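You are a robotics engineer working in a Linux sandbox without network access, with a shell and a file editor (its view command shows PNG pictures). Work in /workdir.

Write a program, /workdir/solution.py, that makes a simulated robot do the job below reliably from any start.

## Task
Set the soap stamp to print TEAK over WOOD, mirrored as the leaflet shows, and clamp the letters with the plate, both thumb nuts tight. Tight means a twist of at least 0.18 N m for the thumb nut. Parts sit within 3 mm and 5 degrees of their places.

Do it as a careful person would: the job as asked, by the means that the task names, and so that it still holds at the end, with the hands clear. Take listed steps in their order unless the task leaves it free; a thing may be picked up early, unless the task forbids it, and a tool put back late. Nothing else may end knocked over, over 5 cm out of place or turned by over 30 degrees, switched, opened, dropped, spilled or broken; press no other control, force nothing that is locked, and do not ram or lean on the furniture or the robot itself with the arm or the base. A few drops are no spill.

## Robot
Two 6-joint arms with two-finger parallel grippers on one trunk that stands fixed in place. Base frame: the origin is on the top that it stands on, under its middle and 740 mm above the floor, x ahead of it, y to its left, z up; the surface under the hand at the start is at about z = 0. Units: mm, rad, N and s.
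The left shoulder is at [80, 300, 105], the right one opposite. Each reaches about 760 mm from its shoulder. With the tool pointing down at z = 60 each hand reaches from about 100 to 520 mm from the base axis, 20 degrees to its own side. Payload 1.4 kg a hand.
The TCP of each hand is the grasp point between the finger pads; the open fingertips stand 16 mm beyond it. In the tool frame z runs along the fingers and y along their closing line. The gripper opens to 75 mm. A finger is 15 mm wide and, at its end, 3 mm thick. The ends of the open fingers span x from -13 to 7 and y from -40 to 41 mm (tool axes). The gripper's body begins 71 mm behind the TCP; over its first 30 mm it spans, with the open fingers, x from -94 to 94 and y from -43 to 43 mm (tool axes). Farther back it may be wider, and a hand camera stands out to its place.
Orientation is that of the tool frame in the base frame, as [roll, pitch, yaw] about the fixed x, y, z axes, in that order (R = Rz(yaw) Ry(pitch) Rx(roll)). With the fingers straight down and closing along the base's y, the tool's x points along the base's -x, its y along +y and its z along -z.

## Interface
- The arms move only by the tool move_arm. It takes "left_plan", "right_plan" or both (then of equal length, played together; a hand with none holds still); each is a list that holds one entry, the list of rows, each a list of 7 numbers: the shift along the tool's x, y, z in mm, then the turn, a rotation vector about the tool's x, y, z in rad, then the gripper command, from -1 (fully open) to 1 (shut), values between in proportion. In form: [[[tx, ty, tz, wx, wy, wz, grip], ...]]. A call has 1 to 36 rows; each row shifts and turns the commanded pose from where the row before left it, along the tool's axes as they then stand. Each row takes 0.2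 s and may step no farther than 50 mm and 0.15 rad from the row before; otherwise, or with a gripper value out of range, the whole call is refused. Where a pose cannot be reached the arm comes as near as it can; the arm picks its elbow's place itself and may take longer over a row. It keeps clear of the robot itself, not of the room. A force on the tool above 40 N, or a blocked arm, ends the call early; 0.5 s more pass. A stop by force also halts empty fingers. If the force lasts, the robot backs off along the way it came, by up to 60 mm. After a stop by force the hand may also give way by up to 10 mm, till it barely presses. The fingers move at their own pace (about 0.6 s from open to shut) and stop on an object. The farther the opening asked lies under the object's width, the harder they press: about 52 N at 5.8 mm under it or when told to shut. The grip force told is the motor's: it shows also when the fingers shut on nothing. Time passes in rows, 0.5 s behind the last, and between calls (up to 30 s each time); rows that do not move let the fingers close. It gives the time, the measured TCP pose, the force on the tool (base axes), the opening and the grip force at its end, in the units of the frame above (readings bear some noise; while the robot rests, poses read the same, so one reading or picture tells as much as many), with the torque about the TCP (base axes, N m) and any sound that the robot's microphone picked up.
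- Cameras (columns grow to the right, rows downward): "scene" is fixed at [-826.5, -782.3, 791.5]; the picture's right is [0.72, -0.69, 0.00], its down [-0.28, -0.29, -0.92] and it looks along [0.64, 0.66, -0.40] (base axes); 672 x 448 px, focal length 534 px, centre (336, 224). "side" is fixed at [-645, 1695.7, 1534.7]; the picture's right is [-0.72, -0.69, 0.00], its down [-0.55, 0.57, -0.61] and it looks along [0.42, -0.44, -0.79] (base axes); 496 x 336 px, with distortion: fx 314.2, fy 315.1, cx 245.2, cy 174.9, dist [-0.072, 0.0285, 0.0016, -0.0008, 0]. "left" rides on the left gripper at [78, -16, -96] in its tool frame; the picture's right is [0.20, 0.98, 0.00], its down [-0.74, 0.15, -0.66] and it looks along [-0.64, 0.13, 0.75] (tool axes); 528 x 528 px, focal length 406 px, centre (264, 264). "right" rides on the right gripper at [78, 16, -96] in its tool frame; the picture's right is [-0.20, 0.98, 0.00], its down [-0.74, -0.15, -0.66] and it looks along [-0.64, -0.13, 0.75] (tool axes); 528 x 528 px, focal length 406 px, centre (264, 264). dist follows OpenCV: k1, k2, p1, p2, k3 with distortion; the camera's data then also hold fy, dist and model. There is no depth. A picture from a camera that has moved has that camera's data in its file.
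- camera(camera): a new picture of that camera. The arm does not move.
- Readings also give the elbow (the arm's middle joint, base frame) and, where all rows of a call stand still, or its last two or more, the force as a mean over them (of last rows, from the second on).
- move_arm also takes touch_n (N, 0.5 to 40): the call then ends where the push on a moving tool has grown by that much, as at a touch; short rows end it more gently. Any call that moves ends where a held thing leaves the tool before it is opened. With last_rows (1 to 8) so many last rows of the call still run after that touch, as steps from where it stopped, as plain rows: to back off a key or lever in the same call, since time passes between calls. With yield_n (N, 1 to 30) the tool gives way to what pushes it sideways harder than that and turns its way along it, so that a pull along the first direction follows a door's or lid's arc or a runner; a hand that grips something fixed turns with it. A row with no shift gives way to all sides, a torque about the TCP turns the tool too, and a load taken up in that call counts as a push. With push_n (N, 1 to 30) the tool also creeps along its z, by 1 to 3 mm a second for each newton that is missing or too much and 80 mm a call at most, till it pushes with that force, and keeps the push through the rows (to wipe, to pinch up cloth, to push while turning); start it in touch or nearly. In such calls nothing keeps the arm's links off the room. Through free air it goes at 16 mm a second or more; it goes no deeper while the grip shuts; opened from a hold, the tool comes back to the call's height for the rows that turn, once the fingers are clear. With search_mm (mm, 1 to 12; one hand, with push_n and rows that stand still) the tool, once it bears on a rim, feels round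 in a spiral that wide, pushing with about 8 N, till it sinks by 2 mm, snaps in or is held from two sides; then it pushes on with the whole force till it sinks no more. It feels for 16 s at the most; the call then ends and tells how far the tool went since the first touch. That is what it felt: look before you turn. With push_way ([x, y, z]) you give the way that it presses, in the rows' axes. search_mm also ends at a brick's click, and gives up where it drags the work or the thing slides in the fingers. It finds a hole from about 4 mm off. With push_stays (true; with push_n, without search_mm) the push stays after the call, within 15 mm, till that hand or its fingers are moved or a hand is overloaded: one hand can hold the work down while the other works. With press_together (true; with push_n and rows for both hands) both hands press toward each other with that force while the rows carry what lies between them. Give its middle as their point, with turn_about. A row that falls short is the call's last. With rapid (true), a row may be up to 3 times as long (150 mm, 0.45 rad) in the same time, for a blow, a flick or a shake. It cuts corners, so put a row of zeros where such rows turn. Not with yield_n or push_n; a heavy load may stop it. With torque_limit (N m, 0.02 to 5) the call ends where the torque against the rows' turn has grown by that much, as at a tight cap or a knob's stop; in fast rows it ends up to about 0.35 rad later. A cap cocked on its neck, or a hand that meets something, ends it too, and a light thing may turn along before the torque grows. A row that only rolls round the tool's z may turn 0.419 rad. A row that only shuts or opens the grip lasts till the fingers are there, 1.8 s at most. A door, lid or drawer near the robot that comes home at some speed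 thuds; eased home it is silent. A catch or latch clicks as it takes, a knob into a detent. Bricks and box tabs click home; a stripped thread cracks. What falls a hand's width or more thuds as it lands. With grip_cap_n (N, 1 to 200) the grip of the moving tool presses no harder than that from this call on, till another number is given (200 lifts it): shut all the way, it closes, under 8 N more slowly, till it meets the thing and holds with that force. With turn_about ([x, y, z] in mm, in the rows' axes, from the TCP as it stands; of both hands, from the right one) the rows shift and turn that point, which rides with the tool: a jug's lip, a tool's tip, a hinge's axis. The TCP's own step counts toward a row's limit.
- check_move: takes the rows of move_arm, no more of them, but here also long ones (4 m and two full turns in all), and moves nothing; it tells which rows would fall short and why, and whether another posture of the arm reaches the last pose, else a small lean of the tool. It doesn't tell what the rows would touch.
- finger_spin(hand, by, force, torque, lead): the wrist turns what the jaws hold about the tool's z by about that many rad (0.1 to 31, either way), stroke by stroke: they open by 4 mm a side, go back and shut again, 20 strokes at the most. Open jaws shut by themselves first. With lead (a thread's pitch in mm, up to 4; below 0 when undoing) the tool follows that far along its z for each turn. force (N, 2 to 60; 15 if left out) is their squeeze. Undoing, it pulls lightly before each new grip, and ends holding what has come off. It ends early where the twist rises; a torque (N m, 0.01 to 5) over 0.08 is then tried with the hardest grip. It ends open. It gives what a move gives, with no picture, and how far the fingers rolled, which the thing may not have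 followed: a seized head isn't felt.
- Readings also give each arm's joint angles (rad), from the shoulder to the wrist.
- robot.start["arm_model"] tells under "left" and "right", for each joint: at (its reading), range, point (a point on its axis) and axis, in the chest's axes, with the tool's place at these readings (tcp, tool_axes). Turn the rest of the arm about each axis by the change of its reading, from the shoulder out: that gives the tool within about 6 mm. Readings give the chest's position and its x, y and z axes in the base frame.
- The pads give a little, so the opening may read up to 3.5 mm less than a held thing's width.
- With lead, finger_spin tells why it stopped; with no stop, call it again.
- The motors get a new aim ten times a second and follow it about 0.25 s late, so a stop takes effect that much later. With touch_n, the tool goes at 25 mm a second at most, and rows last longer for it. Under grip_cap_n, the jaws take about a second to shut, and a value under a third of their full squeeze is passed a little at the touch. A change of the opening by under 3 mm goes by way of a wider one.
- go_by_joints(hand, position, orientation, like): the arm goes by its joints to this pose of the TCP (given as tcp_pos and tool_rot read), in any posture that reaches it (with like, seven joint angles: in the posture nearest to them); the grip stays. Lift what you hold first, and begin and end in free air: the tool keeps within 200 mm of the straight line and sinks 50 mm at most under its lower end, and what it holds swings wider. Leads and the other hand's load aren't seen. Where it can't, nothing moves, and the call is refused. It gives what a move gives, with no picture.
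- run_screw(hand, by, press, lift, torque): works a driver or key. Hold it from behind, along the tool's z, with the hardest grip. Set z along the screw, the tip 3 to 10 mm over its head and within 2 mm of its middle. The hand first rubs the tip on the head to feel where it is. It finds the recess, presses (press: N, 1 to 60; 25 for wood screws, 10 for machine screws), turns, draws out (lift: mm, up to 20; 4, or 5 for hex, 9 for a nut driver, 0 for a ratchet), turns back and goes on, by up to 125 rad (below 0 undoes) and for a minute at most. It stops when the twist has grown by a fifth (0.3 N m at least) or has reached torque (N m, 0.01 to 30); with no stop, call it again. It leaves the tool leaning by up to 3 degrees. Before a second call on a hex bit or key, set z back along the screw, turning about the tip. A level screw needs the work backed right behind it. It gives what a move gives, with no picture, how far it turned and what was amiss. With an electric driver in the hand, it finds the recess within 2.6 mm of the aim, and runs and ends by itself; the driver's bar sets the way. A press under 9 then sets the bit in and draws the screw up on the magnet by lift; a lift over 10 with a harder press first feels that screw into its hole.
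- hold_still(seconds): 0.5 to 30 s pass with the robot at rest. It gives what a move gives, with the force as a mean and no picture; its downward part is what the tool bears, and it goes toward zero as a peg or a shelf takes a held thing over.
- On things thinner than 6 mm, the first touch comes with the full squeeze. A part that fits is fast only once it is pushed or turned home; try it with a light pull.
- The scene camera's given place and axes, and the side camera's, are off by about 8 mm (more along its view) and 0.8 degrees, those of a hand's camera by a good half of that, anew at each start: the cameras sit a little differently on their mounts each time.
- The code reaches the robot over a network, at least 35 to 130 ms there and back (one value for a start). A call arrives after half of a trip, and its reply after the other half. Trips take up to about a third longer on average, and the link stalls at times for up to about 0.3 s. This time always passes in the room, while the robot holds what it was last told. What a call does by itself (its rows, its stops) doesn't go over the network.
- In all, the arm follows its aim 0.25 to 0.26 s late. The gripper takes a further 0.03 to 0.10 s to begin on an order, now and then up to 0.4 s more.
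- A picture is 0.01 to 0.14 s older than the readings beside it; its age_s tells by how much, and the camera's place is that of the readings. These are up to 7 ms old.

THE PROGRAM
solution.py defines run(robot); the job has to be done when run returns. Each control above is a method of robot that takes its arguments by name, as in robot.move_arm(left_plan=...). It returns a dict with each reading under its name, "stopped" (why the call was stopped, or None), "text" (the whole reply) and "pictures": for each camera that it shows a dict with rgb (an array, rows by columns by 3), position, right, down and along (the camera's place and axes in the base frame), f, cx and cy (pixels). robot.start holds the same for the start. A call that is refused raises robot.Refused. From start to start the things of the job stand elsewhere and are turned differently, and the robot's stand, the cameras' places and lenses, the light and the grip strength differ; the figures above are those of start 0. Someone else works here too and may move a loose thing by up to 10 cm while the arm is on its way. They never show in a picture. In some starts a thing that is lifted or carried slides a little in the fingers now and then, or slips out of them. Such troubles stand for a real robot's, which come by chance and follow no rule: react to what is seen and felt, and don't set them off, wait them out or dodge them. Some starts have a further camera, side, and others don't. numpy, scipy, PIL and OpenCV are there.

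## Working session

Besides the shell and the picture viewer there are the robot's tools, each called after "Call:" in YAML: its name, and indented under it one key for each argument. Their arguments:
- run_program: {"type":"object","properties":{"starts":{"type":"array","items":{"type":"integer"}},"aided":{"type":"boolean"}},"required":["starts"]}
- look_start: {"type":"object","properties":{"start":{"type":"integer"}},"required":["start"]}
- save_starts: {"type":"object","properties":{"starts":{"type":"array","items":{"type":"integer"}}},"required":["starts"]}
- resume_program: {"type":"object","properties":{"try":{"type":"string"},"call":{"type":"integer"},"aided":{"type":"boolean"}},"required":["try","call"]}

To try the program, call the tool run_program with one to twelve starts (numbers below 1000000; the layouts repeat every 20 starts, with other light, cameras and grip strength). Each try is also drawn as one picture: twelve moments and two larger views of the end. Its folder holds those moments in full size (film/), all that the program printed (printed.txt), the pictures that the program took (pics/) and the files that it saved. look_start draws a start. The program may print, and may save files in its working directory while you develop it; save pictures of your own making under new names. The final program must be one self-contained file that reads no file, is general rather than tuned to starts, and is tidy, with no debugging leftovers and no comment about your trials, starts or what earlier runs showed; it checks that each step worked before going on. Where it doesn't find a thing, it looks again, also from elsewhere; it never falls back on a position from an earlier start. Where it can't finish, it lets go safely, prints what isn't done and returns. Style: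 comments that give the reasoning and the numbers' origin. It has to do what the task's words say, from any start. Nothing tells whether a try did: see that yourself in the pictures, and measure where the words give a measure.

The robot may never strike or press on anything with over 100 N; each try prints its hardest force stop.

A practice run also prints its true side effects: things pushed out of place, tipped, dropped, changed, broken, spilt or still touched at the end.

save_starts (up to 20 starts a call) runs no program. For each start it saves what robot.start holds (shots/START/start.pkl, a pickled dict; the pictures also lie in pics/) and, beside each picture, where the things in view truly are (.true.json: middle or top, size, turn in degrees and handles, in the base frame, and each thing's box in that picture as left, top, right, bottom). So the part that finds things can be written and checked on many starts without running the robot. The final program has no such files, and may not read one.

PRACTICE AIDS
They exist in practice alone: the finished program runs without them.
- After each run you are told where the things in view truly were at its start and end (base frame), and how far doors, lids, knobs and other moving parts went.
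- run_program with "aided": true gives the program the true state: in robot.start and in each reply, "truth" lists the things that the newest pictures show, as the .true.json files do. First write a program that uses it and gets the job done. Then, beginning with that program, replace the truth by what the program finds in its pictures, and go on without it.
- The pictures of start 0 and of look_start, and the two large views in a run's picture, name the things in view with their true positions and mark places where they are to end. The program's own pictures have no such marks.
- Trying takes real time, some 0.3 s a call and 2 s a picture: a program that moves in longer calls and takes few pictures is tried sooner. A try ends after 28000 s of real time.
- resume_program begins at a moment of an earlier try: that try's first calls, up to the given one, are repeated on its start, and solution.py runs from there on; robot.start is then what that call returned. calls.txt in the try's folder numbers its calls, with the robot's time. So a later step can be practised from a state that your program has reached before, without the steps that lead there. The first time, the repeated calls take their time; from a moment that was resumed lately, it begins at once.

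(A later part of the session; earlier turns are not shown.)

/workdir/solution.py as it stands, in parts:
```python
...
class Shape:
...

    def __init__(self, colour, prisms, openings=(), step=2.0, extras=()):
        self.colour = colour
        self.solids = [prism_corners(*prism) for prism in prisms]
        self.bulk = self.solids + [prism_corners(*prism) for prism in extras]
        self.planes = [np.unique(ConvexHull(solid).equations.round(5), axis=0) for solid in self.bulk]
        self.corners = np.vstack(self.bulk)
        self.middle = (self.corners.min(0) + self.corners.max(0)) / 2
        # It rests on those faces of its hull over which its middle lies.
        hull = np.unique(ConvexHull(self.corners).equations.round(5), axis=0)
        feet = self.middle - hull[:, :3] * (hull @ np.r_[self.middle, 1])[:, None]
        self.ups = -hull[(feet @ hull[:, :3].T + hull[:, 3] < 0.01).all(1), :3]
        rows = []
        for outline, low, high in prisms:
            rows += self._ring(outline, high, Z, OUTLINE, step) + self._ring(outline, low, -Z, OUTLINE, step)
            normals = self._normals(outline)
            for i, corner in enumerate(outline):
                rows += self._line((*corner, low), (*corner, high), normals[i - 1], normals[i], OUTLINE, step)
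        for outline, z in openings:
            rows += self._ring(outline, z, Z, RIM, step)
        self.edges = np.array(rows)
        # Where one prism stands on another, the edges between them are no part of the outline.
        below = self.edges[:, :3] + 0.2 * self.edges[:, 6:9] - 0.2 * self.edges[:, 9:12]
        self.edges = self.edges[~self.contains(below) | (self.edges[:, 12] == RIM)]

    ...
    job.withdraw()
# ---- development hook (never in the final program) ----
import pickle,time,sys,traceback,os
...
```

```bash
cd /workdir; for f in src/*.py; do awk -v f=$f 'length>120 && !/#DBG/ {print f":"NR": "$0}' $f; done; cat > /tmp/unused.py <<'E'
import ast,re,collections
src=open('/workdir/solution.py').read();src=src[:src.index('# ---- development')] if '# ---- development' in src else src
src='\n'.join(l for l in src.split('\n') if '#DBG' not in l)
t=ast.parse(src);used=collections.Counter();defs=[]
for n in ast.walk(t):
    if isinstance(n,ast.Name):
        if isinstance(n.ctx,ast.Load): used[n.id]+=1
        else: defs.append((n.id,n.lineno))
    elif isinstance(n,ast.Attribute):
        if isinstance(n.ctx,ast.Load): used[n.attr]+=1
        else: defs.append((n.attr,n.lineno))
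    elif isinstance(n,(ast.FunctionDef,ast.ClassDef)): defs.append((n.name,n.lineno))
print([d for d in defs if not used[d[0]] and d[0] not in('_','run','__init__')])
for f in ast.walk(t):
    if isinstance(f,ast.FunctionDef):
        loads={n.id for n in ast.walk(f) if isinstance(n,ast.Name) and isinstance(n.ctx,ast.Load)}
        st={n.id for n in ast.walk(f) if isinstance(n,ast.Name) and not isinstance(n.ctx,ast.Load)}|{a.arg for a in f.args.args}
        if st-loads-{'_'}: print(f.name,st-loads-{'_'})
import builtins
alln={d[0] for d in defs}|{a.arg for f in ast.walk(t) if isinstance(f,(ast.FunctionDef,ast.Lambda)) for a in f.args.args+f.args.kwonlyargs+[x for x in (f.args.vararg,f.args.kwarg) if x]}|set(dir(builtins))|{h.name for h in ast.walk(t) if isinstance(h,ast.ExceptHandler)}
print('undefined',{n.id for n in ast.walk(t) if isinstance(n,ast.Name) and n.id not in alln})
E
python3 /tmp/unused.py
```

```text
src/c_vision.py:55:                   "red": lambda: red - np.maximum(green, blue) - 0.7 * np.maximum(green - blue, 0),      # wood is orange
src/e_finding.py:29:     return [[turn(yaw * DEG * Z) @ turn(np.array(tip) * DEG) @ turn(spin * Z) for yaw in yaws] for tip, yaws in families]
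src/e_finding.py:133:     """Fits a part near this frame. Unless it leans on something, its height and tilt are known better than its place."""
src/e_finding.py:141:         fit = fit_shape(shot, shape, guess, trust, 8 if guess[2, 3] > 200 else 14, view, restarts=2 + 4 * (frame[2, 2] < 0.9))
src/f_bench.py:9:     return (distance < 370) & (np.cos(56 * DEG) * distance < rays[..., 2]) & (rays[..., 2] < np.cos(14 * DEG) * distance)
src/f_bench.py:134:             boxes += [(side * STUD_X * X, (3, 3, STUD_TOP)), ((side * RESTS_X, RESTS_Y, -HOLDER_TOP), (6, 46, RESTS_TOP))]
src/f_bench.py:145:             if plate is not thing and (np.abs(apply(inverse(plate.frame), point)[:2]) < PLATE.corners.max(0)[:2] - 4).all():
src/f_bench.py:173:                 boxes += [(frame @ pose((solid.max(0) + solid.min(0)) / 2), np.ptp(solid, axis=0) / 2, 0.3, not thing.in_place)
src/f_bench.py:183:             distance = np.linalg.norm(np.maximum(beyond, 0), axis=1) + np.minimum(beyond.max(1), 0) - paddings[near, None]
src/f_bench.py:218:         expected = [sight(shot, shape, self.settled(target, unit(target.middle - eye)), view)] if target in self.loose(shape) else []
src/g_arm.py:188:             way.append(self.joints_for(higher) if self.margin(higher) > SAFE_MARGIN else way[-1] - (0, 0.015, 0, 0, 0, 0))
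src/g_arm.py:195:         height = TRAVEL_HEIGHT if norm((goal - self.tool)[:2, 3]) > 45 or norm(difference(self.tool, goal)[3:]) > 0.3 else 0
src/h_plan.py:36:         skews = sorted(itertools.product((0, -15, 15, -25, 25, -34, 34), [0], (0, -22, 22)), key=norm)[1:] if width < 40 else []
src/h_plan.py:162:         costs = strain(arm, tools, [drawn_back]) + 0.5 * (1 + tools[:, 2, 2]) + np.where(tools[:, 2, 2] < -0.5, 0, np.inf)
src/h_plan.py:204:         costs, next_tools = self.onward(spots, [hold for arm in self.arms for hold in grips.best_holds(arm, self.finals[arm], 6)])
src/h_plan.py:218:                 costs, next_tools = self.onward(spots @ lying, [hold for arm in self.arms for hold in grips.best_holds(arm, slanting, 4)])
src/h_plan.py:219:                 endings += [(grips.over_spot(hold[1], sides[i]), hold, costs + 5 * self.CHANGE + remote, costs, next_tools)
src/i_job.py:31:             for place in ((25, 240, 160), (50, 240, 160), (75, 240, 160), (65, 130, 140), (35, 130, 140), (5, 130, 140)):
src/i_job.py:69:             fit = fit_shape(shot, HOLDER, shot.seen_from_here(guess), weights(10, 10, 15, 0.06, 0.06, 0.07), 25, restarts=12)
src/i_job.py:95:         values = least_squares(misses, start, loss="soft_l1", f_scale=2, x_scale=np.r_[spreads, 10, 10, 0.04], max_nfev=25).x
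src/i_job.py:198:         lookouts = [tool for tool in lookouts if arm.margin(tool) > SAFE_MARGIN and crowding(room, points, tool, []) < 1]
src/i_job.py:225:         if self.bench.obstacles(thing)(placed(self.bench.settled(thing) @ grip, hand_points(opening))) < plan.approach.room - 1.2:
src/i_job.py:248:         """Measures how the thing lies in the fingers, where it may slide by about loose mm. Returns whether it is seen."""
src/i_job.py:265:             strayed, moved = (norm(apply(frame, shape.middle) - apply(fit.frame, shape.middle)) for frame in (start, guess))
src/j_steps.py:81:         fit = fit_shape(shot, HOLDER, guess, weights(2, 2, 2, 0.012, 0.012, 0.012), 14, shot.open_view(covering), restarts=6)
src/j_steps.py:121:                 *(moved_by(holder[:3, :3] @ (4 * Z - place * pocket.outwards)) for place in (pocket.INSIDE, pocket.BESIDE)),
src/j_steps.py:154:             return (apply(inverse(holder) @ spun(arm.load, half), pocket.foot_corner) - pocket.corner) * (Z - pocket.outwards)
src/j_steps.py:243:         self.go(arm, arm.tool_at(arm.raised(arm.joints_for(spun(self.bench.holder, half) @ grip), arm.outline(), 90)[-1]))
src/j_steps.py:297:                 arm.glide(tool(at, height + 1.8), tool(offset, height + 1.8), tool(offset, height + 0.8), pace=2, pressing=True)
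src/j_steps.py:311:             return np.where(flats > 0, 3 / np.maximum(flats, 1), np.inf) + 0.7 * (1 - side * tools[:, :3, 0] @ top[:3, 0])
src/j_steps.py:401:         """Whether the nut holds the wrist back by 2 degrees, which takes 0.24 N m. Turning freely it trails by under 1."""
[('torque', 1100)]
undefined {'least_squares', 'cv2', 'contextlib', 'ConvexHull', 'itertools', 'Rotation', 'np', 'collections'}
```

```bash
cd /workdir; cat build.sh; wc -l src/*.py; for f in src/*.py; do awk -v f=$f 'length>120 && !/#DBG/ {print f":"NR": "$0}' $f; done
```

```text
#!/bin/bash
# ./build.sh dev|final
cd /workdir
if [ "$1" = final ]; then cat src/[a-z]_*.py | grep -v '#DBG' > solution.py; else cat src/[a-z]_*.py dev/hook.py $2 > solution.py; fi
python3 -c "
import time;t=time.time()
import solution;print('built',round(time.time()-t,1),'s')"
    89 src/a_math.py
   161 src/b_shapes.py
   255 src/c_vision.py
    45 src/d_kin.py
   239 src/e_finding.py
   273 src/f_bench.py
   240 src/g_arm.py
   281 src/h_plan.py
   367 src/i_job.py
   443 src/j_steps.py
  2393 total
src/c_vision.py:55:                   "red": lambda: red - np.maximum(green, blue) - 0.7 * np.maximum(green - blue, 0),      # wood is orange
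src/e_finding.py:29:     return [[turn(yaw * DEG * Z) @ turn(np.array(tip) * DEG) @ turn(spin * Z) for yaw in yaws] for tip, yaws in families]
src/e_finding.py:133:     """Fits a part near this frame. Unless it leans on something, its height and tilt are known better than its place."""
src/e_finding.py:141:         fit = fit_shape(shot, shape, guess, trust, 8 if guess[2, 3] > 200 else 14, view, restarts=2 + 4 * (frame[2, 2] < 0.9))
src/f_bench.py:9:     return (distance < 370) & (np.cos(56 * DEG) * distance < rays[..., 2]) & (rays[..., 2] < np.cos(14 * DEG) * distance)
src/f_bench.py:134:             boxes += [(side * STUD_X * X, (3, 3, STUD_TOP)), ((side * RESTS_X, RESTS_Y, -HOLDER_TOP), (6, 46, RESTS_TOP))]
src/f_bench.py:145:             if plate is not thing and (np.abs(apply(inverse(plate.frame), point)[:2]) < PLATE.corners.max(0)[:2] - 4).all():
src/f_bench.py:173:                 boxes += [(frame @ pose((solid.max(0) + solid.min(0)) / 2), np.ptp(solid, axis=0) / 2, 0.3, not thing.in_place)
src/f_bench.py:183:             distance = np.linalg.norm(np.maximum(beyond, 0), axis=1) + np.minimum(beyond.max(1), 0) - paddings[near, None]
src/f_bench.py:218:         expected = [sight(shot, shape, self.settled(target, unit(target.middle - eye)), view)] if target in self.loose(shape) else []
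src/g_arm.py:188:             way.append(self.joints_for(higher) if self.margin(higher) > SAFE_MARGIN else way[-1] - (0, 0.015, 0, 0, 0, 0))
src/g_arm.py:195:         height = TRAVEL_HEIGHT if norm((goal - self.tool)[:2, 3]) > 45 or norm(difference(self.tool, goal)[3:]) > 0.3 else 0
src/h_plan.py:36:         skews = sorted(itertools.product((0, -15, 15, -25, 25, -34, 34), [0], (0, -22, 22)), key=norm)[1:] if width < 40 else []
src/h_plan.py:162:         costs = strain(arm, tools, [drawn_back]) + 0.5 * (1 + tools[:, 2, 2]) + np.where(tools[:, 2, 2] < -0.5, 0, np.inf)
src/h_plan.py:204:         costs, next_tools = self.onward(spots, [hold for arm in self.arms for hold in grips.best_holds(arm, self.finals[arm], 6)])
src/h_plan.py:218:                 costs, next_tools = self.onward(spots @ lying, [hold for arm in self.arms for hold in grips.best_holds(arm, slanting, 4)])
src/h_plan.py:219:                 endings += [(grips.over_spot(hold[1], sides[i]), hold, costs + 5 * self.CHANGE + remote, costs, next_tools)
src/i_job.py:31:             for place in ((25, 240, 160), (50, 240, 160), (75, 240, 160), (65, 130, 140), (35, 130, 140), (5, 130, 140)):
src/i_job.py:69:             fit = fit_shape(shot, HOLDER, shot.seen_from_here(guess), weights(10, 10, 15, 0.06, 0.06, 0.07), 25, restarts=12)
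src/i_job.py:95:         values = least_squares(misses, start, loss="soft_l1", f_scale=2, x_scale=np.r_[spreads, 10, 10, 0.04], max_nfev=25).x
src/i_job.py:198:         lookouts = [tool for tool in lookouts if arm.margin(tool) > SAFE_MARGIN and crowding(room, points, tool, []) < 1]
src/i_job.py:225:         if self.bench.obstacles(thing)(placed(self.bench.settled(thing) @ grip, hand_points(opening))) < plan.approach.room - 1.2:
src/i_job.py:248:         """Measures how the thing lies in the fingers, where it may slide by about loose mm. Returns whether it is seen."""
src/i_job.py:265:             strayed, moved = (norm(apply(frame, shape.middle) - apply(fit.frame, shape.middle)) for frame in (start, guess))
src/j_steps.py:81:         fit = fit_shape(shot, HOLDER, guess, weights(2, 2, 2, 0.012, 0.012, 0.012), 14, shot.open_view(covering), restarts=6)
src/j_steps.py:121:                 *(moved_by(holder[:3, :3] @ (4 * Z - place * pocket.outwards)) for place in (pocket.INSIDE, pocket.BESIDE)),
src/j_steps.py:154:             return (apply(inverse(holder) @ spun(arm.load, half), pocket.foot_corner) - pocket.corner) * (Z - pocket.outwards)
src/j_steps.py:243:         self.go(arm, arm.tool_at(arm.raised(arm.joints_for(spun(self.bench.holder, half) @ grip), arm.outline(), 90)[-1]))
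src/j_steps.py:297:                 arm.glide(tool(at, height + 1.8), tool(offset, height + 1.8), tool(offset, height + 0.8), pace=2, pressing=True)
src/j_steps.py:311:             return np.where(flats > 0, 3 / np.maximum(flats, 1), np.inf) + 0.7 * (1 - side * tools[:, :3, 0] @ top[:3, 0])
src/j_steps.py:401:         """Whether the nut holds the wrist back by 2 degrees, which takes 0.24 N m. Turning freely it trails by under 1."""
```

```bash
cd /workdir; cat src/a_math.py src/b_shapes.py; cat dev/ed.py
```

```text
import collections
import contextlib
import itertools

import cv2
import numpy as np
from scipy.optimize import least_squares
from scipy.spatial import ConvexHull
from scipy.spatial.transform import Rotation

DEG = np.pi / 180
X, Y, Z = np.eye(3)


# ----------------------------------------------------------------------------------------------
# Poses: 4 x 4 matrices, in mm and rad
# ----------------------------------------------------------------------------------------------

def turn(vector):
    return cv2.Rodrigues(np.array(vector, float))[0]


def turn_vector(matrix):
    return Rotation.from_matrix(matrix[:3, :3]).as_rotvec()


def pose(position=(0, 0, 0), rotation=np.eye(3)):
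    result = np.eye(4)
    result[:3, :3], result[:3, 3] = rotation, position
    return result


def inverse(frame):
    return pose(-frame[:3, :3].T @ frame[:3, 3], frame[:3, :3].T)


def apply(frame, points):
    return np.asarray(points) @ frame[:3, :3].T + frame[:3, 3]


def nudged(frame, step):
    """The frame shifted by step[:3] and turned by step[3:], both in its own axes."""
    return frame @ pose(step[:3], turn(step[3:]))


def difference(frame, other):
    """The step that nudges frame into other."""
    between = inverse(frame) @ other
    return np.r_[between[:3, 3], turn_vector(between)]


def shifted(frame, offset):
    return pose(frame[:3, 3] + offset, frame[:3, :3])


def turn_about(point, vector):
    return pose(point, turn(vector)) @ pose(-point)


def lying_flat(x, y, z, yaw):
    return pose((x, y, z), turn(yaw * Z))


def spun(frame, angle):
    return frame @ pose(rotation=turn(angle * Z))


def ramp(value, low, high):
    """0 at low, 1 at high and beyond."""
    return np.clip((value - low) / (high - low), 0, 1)


def yaw_of(frame):
    return np.arctan2(frame[1, 0], frame[0, 0])


def unit(vector):
    return vector / np.maximum(np.linalg.norm(vector, axis=-1, keepdims=True), 1e-9)


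def norm(vector):
    return float(np.linalg.norm(vector))


def weights(*spreads):
    """Information matrix of independent errors with these standard deviations."""
    return np.diag(1 / np.square(np.array(spreads, float)))


# ----------------------------------------------------------------------------------------------
# The parts. All sizes were measured in hand-camera pictures.
# The holder's frame lies in the middle of its top face: x to the reader's right, y towards the
# leaflet. A block's frame lies in the middle of its sole, y towards the top of its letter. The
# frames of the plate and of a nut lie in the middle of the underside.
# ----------------------------------------------------------------------------------------------

BOARD_TOP, BOARD_SIZE, BOARD_Y = 9.0, (850.0, 300.0), -30.0
HOLDER_TOP, HOLDER_SIZE = 24.2, (184.0, 72.0, 15.2)
POCKET_SIZE, POCKET_DEPTH, PITCH, ROW_Y = (15.8, 20.8), 7.0, 18.0, 17.0
STUD_X, STUD_TOP = 74.0, 15.0
BODY, BODY_TOP, FOOT, FOOT_TOP, LETTER_SIZE, LETTER_TOP = 15.0, 32.0, 20.0, 7.0, 12.0, 34.5
ROUNDING = 0.6          # by so much their rounded edges make blocks and plate look slimmer
PLATE_SIZE, WINDOW_SIZE, HOLE = (180.0, 58.0, 5.0), (71.8, 16.6), 7.3
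PLATE_SEAT = 1.0        # the plate lies on the blocks' feet
RESTS_X, RESTS_Y, RESTS_TOP = 54.0, -115.0, 19.0
NUT_RADIUS, NUT_HEIGHT, COLLAR_RADIUS, COLLAR_HEIGHT, BORE = 14.0, 16.0, 8.0, 5.0, 6.0
FLAT, NUT_WIDTH = 30 * DEG, 27.0        # a nut's wheel has twelve flats
NUT_OPENING = 36.0      # the fingers pass round the wheel, and clear of the letters
TIGHT = 0.35            # N m: twice what is asked, since torques are only reckoned from the motors
THREAD = 1.0            # mm a turn: the studs are M6
NUT_TURNS = 6 * 2 * np.pi               # a nut slips 3 mm onto its stud, and is then 6 mm over the plate
LEAFLET_Y, LEAFLET_WIDTH, LEAFLET_HEIGHT, LEAFLET_LEAN = 138.0, 420.0, 265.0, 28 * DEG
WALL_Y = 335.0

# Mirrored, each word runs from right to left, and the first word lies in the far row. This is
# also the order of the leaflet's steps.
SLOTS = [(letter, (1.5 - place) * PITCH, row * ROW_Y)
         for word, row in (("TEAK", 1), ("WOOD", -1)) for place, letter in enumerate(word)]

OUTLINE, RIM = range(2)             # kinds of edge: convex, or round an opening


def rectangle(x, y, width, depth):
    return [(x + i * width / 2, y + j * depth / 2) for i, j in ((-1, -1), (1, -1), (1, 1), (-1, 1))]


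def polygon(x, y, radius, corners):
    angles = np.arange(corners) * 2 * np.pi / corners
    return np.c_[x + radius * np.cos(angles), y + radius * np.sin(angles)]


def circle(radius, z):
    return np.c_[polygon(0, 0, radius, 24), np.full(24, z)]


def prism_corners(outline, low, high):
    return np.array([(*corner, z) for z in (low, high) for corner in outline])


class Shape:
    """A part made of upright prisms, with points along its edges for matching it to pictures.

    Extras are further prisms of it, whose own edges don't show clearly.
    """

    def __init__(self, colour, prisms, openings=(), step=2.0, extras=()):
        self.colour = colour
        self.solids = [prism_corners(*prism) for prism in prisms]
        self.bulk = self.solids + [prism_corners(*prism) for prism in extras]
        self.planes = [np.unique(ConvexHull(solid).equations.round(5), axis=0) for solid in self.bulk]
        self.corners = np.vstack(self.bulk)
        self.middle = (self.corners.min(0) + self.corners.max(0)) / 2
        # It rests on those faces of its hull over which its middle lies.
        hull = np.unique(ConvexHull(self.corners).equations.round(5), axis=0)
        feet = self.middle - hull[:, :3] * (hull @ np.r_[self.middle, 1])[:, None]
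        self.ups = -hull[(feet @ hull[:, :3].T + hull[:, 3] < 0.01).all(1), :3]
        rows = []
        for outline, low, high in prisms:
            rows += self._ring(outline, high, Z, OUTLINE, step) + self._ring(outline, low, -Z, OUTLINE, step)
            normals = self._normals(outline)
            for i, corner in enumerate(outline):
                rows += self._line((*corner, low), (*corner, high), normals[i - 1], normals[i], OUTLINE, step)
        for outline, z in openings:
            rows += self._ring(outline, z, Z, RIM, step)
        self.edges = np.array(rows)
        # Where one prism stands on another, the edges between them are no part of the outline.
        below = self.edges[:, :3] + 0.2 * self.edges[:, 6:9] - 0.2 * self.edges[:, 9:12]
        self.edges = self.edges[~self.contains(below) | (self.edges[:, 12] == RIM)]

    @staticmethod
    def _normals(outline):
        along = unit(np.roll(outline, -1, 0) - np.array(outline))
        return np.c_[along[:, 1], -along[:, 0], np.zeros(len(along))]

    def _ring(self, outline, z, face, kind, step):
        walls = self._normals(outline) * (-1 if kind == RIM else 1)
        return [row for i, wall in enumerate(walls) for row in self._line(
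            (*outline[i], z), (*outline[(i + 1) % len(walls)], z), face, wall, kind, step)]

    @staticmethod
    def _line(start, end, face, other_face, kind, step):
        """Rows of point, direction, the normals of both faces and kind; none right at a corner."""
        start, end = np.array(start, float), np.array(end, float)
        length = norm(end - start)
        count, spare = max(1, round(length / step)), min(0.6, 0.2 * length)
        places = spare + (np.arange(count) + 0.5) / count * (length - 2 * spare)
        return [np.r_[start + unit(end - start) * place, unit(end - start), face, other_face, kind]
                for place in places]

    def levelled(self, frame, within=np.inf):
        """The frame turned to the nearest way of resting, unless that moves a corner by more than so many mm."""
        axis = np.cross(frame[:3, :3] @ self.ups[(self.ups @ frame[2, :3]).argmax()], Z)
        level = turn_about(apply(frame, self.middle), unit(axis) * np.arcsin(norm(axis))) @ frame
        return level if np.abs(apply(level, self.corners) - apply(frame, self.corners)).max() < within else frame

    def grounded(self, frame):
        return shifted(frame, -apply(frame, self.corners)[:, 2].min() * Z)

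    def resting(self, up):
        """The frame in which it rests over the origin with this side up."""
        return self.grounded(pose(rotation=turn(unit(np.cross(up, Z)) * np.arccos(up[2]))) @ pose(-self.middle))

    def leans(self, frame):
        return (self.ups @ frame[2, :3]).max() < np.cos(DEG)

    def contains(self, points):
        return np.any([(points @ p[:, :3].T + p[:, 3] < 0).all(1) for p in self.planes], axis=0)

    def meets(self, eye, points, beyond=False):
        """Whether the rays from the eye enter the part before these points (or at all)."""
        hit = np.zeros(len(points), bool)
        for planes in self.planes:
            start = planes[:, :3] @ eye + planes[:, 3] + 0.05
            rate = (points - eye) @ planes[:, :3].T
            crossing = -start / np.where(np.abs(rate) < 1e-9, 1e-9, rate)
            enters = np.where(rate < 0, crossing, 0).max(1)
            leaves = np.where(rate >= 0, crossing, np.inf).min(1)
            hit |= (enters < leaves) & (beyond | (enters < 0.997))
        return hit


def holder_shape():
    length, depth, height = HOLDER_SIZE
    shape = Shape("blue", [(rectangle(0, 0, length, depth), -height, 0)],
                  [(rectangle(x, y, *POCKET_SIZE), 0) for _, x, y in SLOTS], step=3.5)
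    # Wooden stops hide the middle of each side up to 8.5 mm under the top face.
    edges = shape.edges
    behind_stop = (edges[:, 8] < -0.5) & ((np.abs(edges[:, 0]) < 54) | (np.abs(edges[:, 1]) < 23))
    edges[behind_stop, :3] += 0.5 * edges[behind_stop, 9:12] + (height - 8.5) * Z
    return shape


def plate_shape():
    length, depth, height = PLATE_SIZE
    openings = [(outline, height) for side in (-1, 1) for outline in (
        rectangle(0, side * ROW_Y, *WINDOW_SIZE), polygon(side * STUD_X, 0, HOLE / 2, 12))]
    return Shape("steel", [(rectangle(0, 0, length - ROUNDING, depth - ROUNDING), 0, height)], openings, step=3.0)


HOLDER = holder_shape()
PLATE = plate_shape()
BLOCK = Shape("brass", [(rectangle(0, 0, BODY - ROUNDING, FOOT - ROUNDING), 0.2, FOOT_TOP),
                        (rectangle(0, 0, BODY - ROUNDING, BODY - ROUNDING), FOOT_TOP, BODY_TOP)], step=1.6,
              extras=[(rectangle(0, 0, LETTER_SIZE, LETTER_SIZE), BODY_TOP + 0.2, LETTER_TOP)])
# A nut is a red wheel on a steel collar, which the wheel hides from above.
NUT = Shape("red", [(polygon(0, 0, NUT_RADIUS, 12), COLLAR_HEIGHT, NUT_HEIGHT)],
            [(polygon(0, 0, BORE / 2, 12), NUT_HEIGHT)], step=2.4,
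            extras=[(polygon(0, 0, COLLAR_RADIUS, 8), 0, COLLAR_HEIGHT - 0.2)])


def sub(path,old,new,count=1):
    s=open(path).read();assert old in s,(path,old[:60]);open(path,'w').write(s.replace(old,new,count))
def between(path,a,b,new):
    s=open(path).read();i=s.index(a);j=s.index(b,i) if b else len(s);open(path,'w').write(s[:i]+new+s[j:])
```

```bash
cd /workdir; cat src/c_vision.py src/d_kin.py
```

```text
# ----------------------------------------------------------------------------------------------
# Pictures
# ----------------------------------------------------------------------------------------------

# The left hand is the mirror image of the right one.
HANDED = {"left": -1, "right": 1}
MOUNT = {side: pose((78.3, 16.2 * sign, -96.2), Rotation.from_matrix(
    [[-0.2029 * sign, -0.7384, -0.6432], [0.9792, -0.1528 * sign, -0.1335 * sign],
     [0.0, -0.6569, 0.7540]]).as_matrix()) for side, sign in HANDED.items()}
FULL_OPENING = 75.0

# The outline of a finger as the hand's camera sees it, as (tool x, outwards from the pad, tool z):
# tip, outside of the tip, knee, root, and both ends of the pad's far edge. First the finger on
# the camera's side, then the other.
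FINGER_OUTLINES = np.array([
    [(5.1, 0, 16), (6.5, 1.8, 13.9), (6.5, 6.6, -13.1), (6.6, 19.9, -45.1), (-15.5, 0, 14.3), (-41.9, 0, -37.6)],
    [(5.0, 0, 16), (7.4, 1.3, 13.2), (7.5, 5.9, -13.7), (8.0, 18.7, -45.5), (-8.7, 0, 13.2), (-45.0, 0, -36.8)]])
# Cross-sections of a finger: tool z, far edge, near edge, thickness.
FINGER_SECTIONS = np.array([(16, -7, 5.5, 1.5), (13, -9.5, 7, 2.2), (-13, -28, 7, 6.6),
                            (-45, -51, 7.5, 20), (-71, -69, 7.5, 22)])


def finger_corners(opening, sign, sections):
    return np.array([(x, sign * (opening / 2 + outwards), z) for z, far, near, thick in sections
                     for x in (far, near) for outwards in (0, thick)])


def glare(colours):
    """1 where the lamp's reflection has washed out the hue, as it may on a whole face."""
    return ramp(colours.mean(-1), 200, 225)


class Shot:
    """One picture of a hand camera, with where that camera stood."""

    def __init__(self, picture, side, opening, white):
        self.side, self.opening = side, opening
        self.focal = picture["f"]
        self.centre = np.array([picture["cx"], picture["cy"]]) - 0.5     # pixels count from 0
        axes = np.array([picture["right"], picture["down"], picture["along"]]).T
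        self.reading = pose(picture["position"], Rotation.from_matrix(axes).as_matrix())
        self.camera = self.reading              # in the base frame; calibration improves on it
        self.hand = inverse(MOUNT[side])        # the tool's frame in the camera's
        self.raw = np.asarray(picture["rgb"])
        self.size = np.array(self.raw.shape[1::-1])
        self.balance(white)

    def balance(self, white):
        """Takes out the colour cast. The materials are told apart by hue, as shadows are deep."""
        self.rgb = cv2.GaussianBlur(self.raw * np.float32(white.mean() / white), (0, 0), 0.6)

    def channel(self, colour, rgb=None):
        red, green, blue = np.moveaxis(self.rgb if rgb is None else rgb, -1, 0)
        excess = {"blue": lambda: blue - red,
                  "red": lambda: red - np.maximum(green, blue) - 0.7 * np.maximum(green - blue, 0),      # wood is orange
                  "steel": lambda: 2 * (np.minimum(red, blue) - green),      # all round it is green, blue or yellow
                  # Wood is as yellow as brass, but redder.
                  "brass": lambda: np.minimum(red, green) - blue - 0.5 * np.maximum(red - green, 0)}
        return excess[colour]() / (red + green + blue + 15)

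    def project(self, frame, points):
        """Pixels of points that are given in a frame, itself given in the camera's."""
        seen = apply(frame, points)
        return seen[..., :2] / np.maximum(seen[..., 2:], 1) * self.focal + self.centre

    def seen_from_here(self, frame):
        return inverse(self.camera) @ frame

    def pixel_of(self, point):
        return self.project(inverse(self.camera), point)

    def point_at(self, pixels, height):
        """Where the rays through these pixels come down to that height."""
        flat = (np.asarray(pixels, float) - self.centre) / self.focal
        rays = np.concatenate([flat, np.ones_like(flat[..., :1])], -1) @ self.camera[:3, :3].T
        return self.camera[:3, 3] + rays * (height - self.camera[2, 3]) / np.minimum(rays[..., 2:], -1e-3)

    def paint(self, mask, frame, solids, value=1, corner=(0, 0)):
        for solid in solids:
            if apply(frame, solid)[:, 2].min() > 5:
                pixels = np.round((self.project(frame, solid) - corner) * 16).astype(np.int32)
                cv2.fillConvexPoly(mask, cv2.convexHull(pixels), value, shift=4)
        return mask

    def blank(self):
        return np.zeros(self.raw.shape[:2], np.uint8)

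    def finger_mask(self):
        solids = [finger_corners(self.opening, sign, FINGER_SECTIONS[i:i + 2])
                  for sign in (-1, 1) for i in range(len(FINGER_SECTIONS) - 1)]
        return self.paint(self.blank(), self.hand, solids)

    def cover(self, things, border):
        """Mask of these things (frame in the camera's, shape), widened by a border in pixels."""
        mask = self.blank()
        for frame, shape in things:
            self.paint(mask, frame, shape.solids)
        return cv2.dilate(mask, np.ones((border, border), np.uint8))

    def open_view(self, things=(), border=3):
        """Pixels that neither the hand nor these things cover."""
        mask = self.finger_mask() | self.cover(things, border)
        self.paint(mask, self.hand, [np.array(list(itertools.product((-50, 9), (-70, 70), (-56, -110))), float)])
        mask[:2] = mask[-2:] = mask[:, :2] = mask[:, -2:] = 1
        return cv2.dilate(mask, np.ones((5, 5), np.uint8)) == 0

    @staticmethod
    def well_inside(view):
        return cv2.erode(np.uint8(view), np.ones((31, 31), np.uint8), borderValue=0) > 0

    def look_up(self, mask, pixels):
        column, row = np.clip(np.round(pixels), 0, self.size - 1).astype(int).T
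        return mask[row, column]

    def across(self, pixels, normals, offsets):
        """Colours along each normal, averaged over a little of the edge."""
        along = np.c_[normals[:, 1], -normals[:, 0]]
        total = 0
        for aside in (-1.2, 0, 1.2):
            at = np.float32((pixels + aside * along)[:, None] + offsets[:, None] * normals[:, None])
            total = total + cv2.remap(self.rgb, at[..., 0], at[..., 1], cv2.INTER_LINEAR,
                                      borderMode=cv2.BORDER_REPLICATE)
        return total / 3

    def normals(self, frame, points, directions, outwards):
        pixels = self.project(frame, points)
        along = unit(self.project(frame, points + 0.1 * directions) - pixels)
        normals = np.c_[-along[:, 1], along[:, 0]]
        leaving = ((self.project(frame, points + 0.1 * outwards) - pixels) * normals).sum(1)
        return pixels, normals * np.where(leaving < 0, -1, 1)[:, None]


def strongest(evidence, sharpness, offsets, reach):
    """For each row, the offset of the best peak of evidence, set finely by the peak of sharpness."""
    peaks = np.zeros(evidence.shape, bool)
    peaks[:, 2:-2] = (evidence[:, 2:-2] >= evidence[:, 1:-3]) & (evidence[:, 2:-2] > evidence[:, 3:-1])
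    worth = np.where(peaks & (evidence > 1), np.sqrt(np.abs(evidence)), 0) * np.exp(-0.5 * (offsets / reach) ** 2)
    close = np.abs(np.arange(len(offsets)) - worth.argmax(1)[:, None]) <= 2
    best = np.clip(np.where(close, sharpness, -np.inf).argmax(1), 1, len(offsets) - 2)
    before, at, after = (sharpness[np.arange(len(best)), best + i] for i in (-1, 0, 1))
    fine = np.clip(0.25 * (before - after) / np.minimum(before - 2 * at + after, -1e-6), -0.25, 0.25)
    return offsets[best] + fine, worth.max(1) > 0


def match_edges(shot, shape, frame, view, reach, folds):
    """Finds the shape's visible edges within reach pixels of where the frame puts them."""
    points, directions, face, other, kind = np.split(shape.edges, [3, 6, 9, 12], axis=1)
    eye = inverse(frame)[:3, 3]
    facing, other_facing = ((unit(eye - points) * normal).sum(1) for normal in (face, other))
    rim = kind[:, 0] == RIM
    outline = (facing * other_facing < 0) & (~rim | (facing > 0) & (shape.colour != "blue"))
    fold = (facing > 0.06) & (other_facing > 0.06) & ((face * other).sum(1) < 0.7)      # blunt ones don't show
    outwards = np.where(outline[:, None], face + other, other)
    if len(shape.solids) > 1:       # an outline in front of the part itself has no change of hue
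        outline &= ~shape.meets(eye, points + 0.4 * outwards, beyond=True)
    if len(shape.bulk) > 1:
        hidden = shape.meets(eye, points)
        outline, fold = outline & ~hidden, fold & ~hidden
    wanted = (outline & (folds | ~rim) | fold & folds) & shot.look_up(view, shot.project(frame, points))
    if wanted.sum() < 8:
        return None
    points, outline, rim = points[wanted], outline[wanted, None], rim[wanted, None]
    pixels, normals = shot.normals(frame, points, directions[wanted], outwards[wanted])
    offsets = np.arange(-reach - 2, reach + 2.01, 0.5)
    colours = shot.across(pixels, normals, offsets)
    hue = shot.channel(shape.colour, colours)
    change = colours[:, 2:] - colours[:, :-2]
    brightness = colours.mean(2)[:, 1:-1] + 12
    # The wall of an opening is darker than the face round it. 1 is what stands out of the grain.
    sharpness = np.where(rim, -change.mean(2), np.linalg.norm(change, axis=2) / np.sqrt(3))
    leaves_part = np.maximum((hue[:, :-2] - hue[:, 2:]) / 0.02, -glare(colours[:, :-2]) * change.mean(2) / 8)
    evidence = np.where(outline & ~rim, leaves_part, sharpness / brightness / 0.04)
    found_at, found = strongest(evidence, sharpness, offsets[1:-1], reach)
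    return points[found], (pixels + normals * found_at[:, None])[found], normals[found], len(points)


class Fit:
    """A frame in the camera's frame, with how well the picture bears it out."""

    def __init__(self, frame, information, matched, expected):
        self.frame, self.information, self.matched = frame, information, matched
        self.share = matched / max(expected, 1)


def align(shot, matcher, frame, guess, trust, stages):
    """Moves the frame till its edges lie on those that the matcher finds, drawn towards the guess."""
    for reach, folds in stages:
        matches = matcher(frame, reach, folds)
        if matches is None or len(matches[0]) < 6:
            return Fit(guess, np.zeros((6, 6)), 0, 1)
        points, pixels, normals, expected = matches
        spread = max(0.5, reach / 4)
        for _ in range(3):
            misses = ((pixels - shot.project(frame, points)) * normals).sum(1)
            seen = apply(frame, points)
            slope = np.c_[normals, -(normals * seen[:, :2]).sum(1) / seen[:, 2]] * shot.focal / seen[:, 2:]
            slope = slope @ frame[:3, :3]
            slopes = np.c_[slope, np.cross(points, slope)]
            # Neighbours on an edge err alike, so each counts for a quarter; outliers for less.
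            weight = 0.25 / (spread ** 2 + misses ** 2)
            information = (slopes.T * weight) @ slopes
            frame = nudged(frame, np.linalg.solve(
                information + trust, slopes.T @ (weight * misses) + trust @ difference(frame, guess)))
    return Fit(frame, information, int((np.abs(misses) < 0.9).sum()), expected)


def fit_shape(shot, shape, guess, trust, reach, view=None, restarts=0):
    """Fits a shape from a guess that is within about reach pixels; poor fits are tried anew."""
    view = shot.open_view() if view is None else view

    def matcher(frame, within, folds):
        return match_edges(shot, shape, frame, view, within, folds)

    coarse = [(r, False) for r in (35, 25, 14, 8, 5) if r <= reach]
    fine = [(3, True), (2, True), (2, True)]
    best = align(shot, matcher, guess, guess, trust, coarse + [(4, True)] * (reach >= 4) + fine)
    scatter = np.linalg.cholesky(np.linalg.inv(trust + weights(2, 2, 1.5, *[1.5 / np.ptp(shape.corners)] * 3)))
    dice = np.random.default_rng(0)
    for _ in range(restarts):
        if best.share > 0.85:
            break
        again = align(shot, matcher, nudged(best.frame, scatter @ dice.normal(size=6)), guess, trust,
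                      [(7, True), (5, True)] + fine)
        best = again if again.matched > best.matched else best
    return best


def fit_fingers(shots):
    """The tool's frame in the camera's, from the outline of the open fingers in these shots."""
    first = shots[0]
    rows = []
    for outline, sign in zip(FINGER_OUTLINES, HANDED[first.side] * np.array([1, -1])):
        corners = (outline + (0, first.opening / 2, 0)) * (1, sign, 1)
        lines = [(0, 1, 2, Z), (1, 2, 8, Y), (2, 3, 8, Y), (4, 5, 12, -X - Y)]
        for start, end, count, outwards in lines + [(0, 4, 3, Z - Y)] * int(sign != HANDED[first.side]):
            along = corners[end] - corners[start]
            for share in (np.arange(count) + 1) / (count + 1) * (0.65 if end == 3 else 1):
                rows.append(np.r_[corners[start] + share * along, unit(along), outwards * (1, sign, 1)])
    points, directions, outwards = np.split(np.array(rows), 3, axis=1)

    def matcher(frame, reach, _):
        # The fingers are darker than the ground, and they alone stand still from shot to shot.
        pixels, normals = first.normals(frame, points, directions, outwards)
        offsets = np.arange(-reach - 2, reach + 2.01, 0.5)
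        grey = np.percentile([shot.across(pixels, normals, offsets).mean(2) for shot in shots], 70, axis=0)
        rise = grey[:, 2:] - grey[:, :-2]
        found_at, found = strongest(rise / 3, rise, offsets[1:-1], reach)
        return points[found], (pixels + normals * found_at[:, None])[found], normals[found], len(points)

    # The mount is off by about 5 mm but only 0.3 degrees an axis.
    guess = inverse(MOUNT[first.side])
    return align(first, matcher, guess, guess, weights(6, 6, 8, 0.002, 0.002, 0.002),
                 [(reach, False) for reach in (50, 35, 20, 10, 5, 3, 2)])


# ----------------------------------------------------------------------------------------------
# The arms' geometry, from robot.start["arm_model"] taken back to zero angles
# ----------------------------------------------------------------------------------------------

BASE = {side: np.array([60.0, -300.0 * sign, 105.0]) for side, sign in HANDED.items()}
SHOULDER, UPPER_ARM, FOREARM, WRIST_DROP = 20.0, 264.0, np.array([245.0, 0, 60.0]), 74.0
WRIST_TO_TCP = np.array([44.0, 0, 166.3])
LOWEST = np.array([-2.583, -1.536, 0.45, -1.536, 0.035, -2.059])      # at 0.24 the elbow is straight
HIGHEST = np.array([3.019, 2.059, 3.054, 1.536, 3.107, 2.059])
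DOWN = np.diag([-1.0, 1.0, -1.0])       # fingers down, the camera looking along the base's x


def forward(side, joints):
    sign = HANDED[side]
    swing, shoulder, elbow, bend, lean, roll = joints
    pitch = turn((shoulder + elbow + bend - np.pi) * Y)
    wrist = (SHOULDER * X + turn(shoulder * Y) @ (UPPER_ARM * Z)
             + turn((shoulder + elbow - np.pi / 2) * Y) @ FOREARM - pitch @ (WRIST_DROP * Z))
    tool = pitch @ turn(-sign * (lean - np.pi / 2) * X) @ turn(-sign * roll * Z) @ DOWN
    return pose(BASE[side], turn(sign * swing * Z)) @ pose(wrist + tool @ WRIST_TO_TCP, tool)


def corner_angle(side, other_side, opposite):
    return np.arccos(np.clip((side ** 2 + other_side ** 2 - opposite ** 2) / (2 * side * other_side), -1, 1))


def backward(side, tool):
    """Joint angles for a tool pose, or for an array of them. Out of reach, the elbow is past its limit."""
    sign = HANDED[side]
    wrist = tool[..., :3, 3] - tool[..., :3, :3] @ WRIST_TO_TCP - BASE[side]
    swing = np.arctan2(wrist[..., 1], wrist[..., 0])
    axes = tool[..., :3, :3] @ DOWN
    cos, sin = np.cos(swing)[..., None], np.sin(swing)[..., None]
    ahead, across = cos * axes[..., 0, :] + sin * axes[..., 1, :], cos * axes[..., 1, :] - sin * axes[..., 0, :]
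    pitch = np.arctan2(ahead[..., 2], axes[..., 2, 2])
    lean, roll = -np.arcsin(np.clip(across[..., 2], -1, 1)), np.arctan2(across[..., 0], across[..., 1])
    out = np.hypot(wrist[..., 0], wrist[..., 1]) - SHOULDER + WRIST_DROP * np.sin(pitch)
    up = wrist[..., 2] + WRIST_DROP * np.cos(pitch)
    span, forearm = np.hypot(out, up), norm(FOREARM)
    shoulder = np.arctan2(out, up) - corner_angle(UPPER_ARM, span, forearm)
    elbow = np.pi - corner_angle(UPPER_ARM, forearm, span) + np.arctan2(FOREARM[2], FOREARM[0])
    return np.stack([sign * swing, shoulder, elbow, pitch + np.pi - shoulder - elbow,
                     np.pi / 2 - sign * lean, -sign * roll], -1)
```

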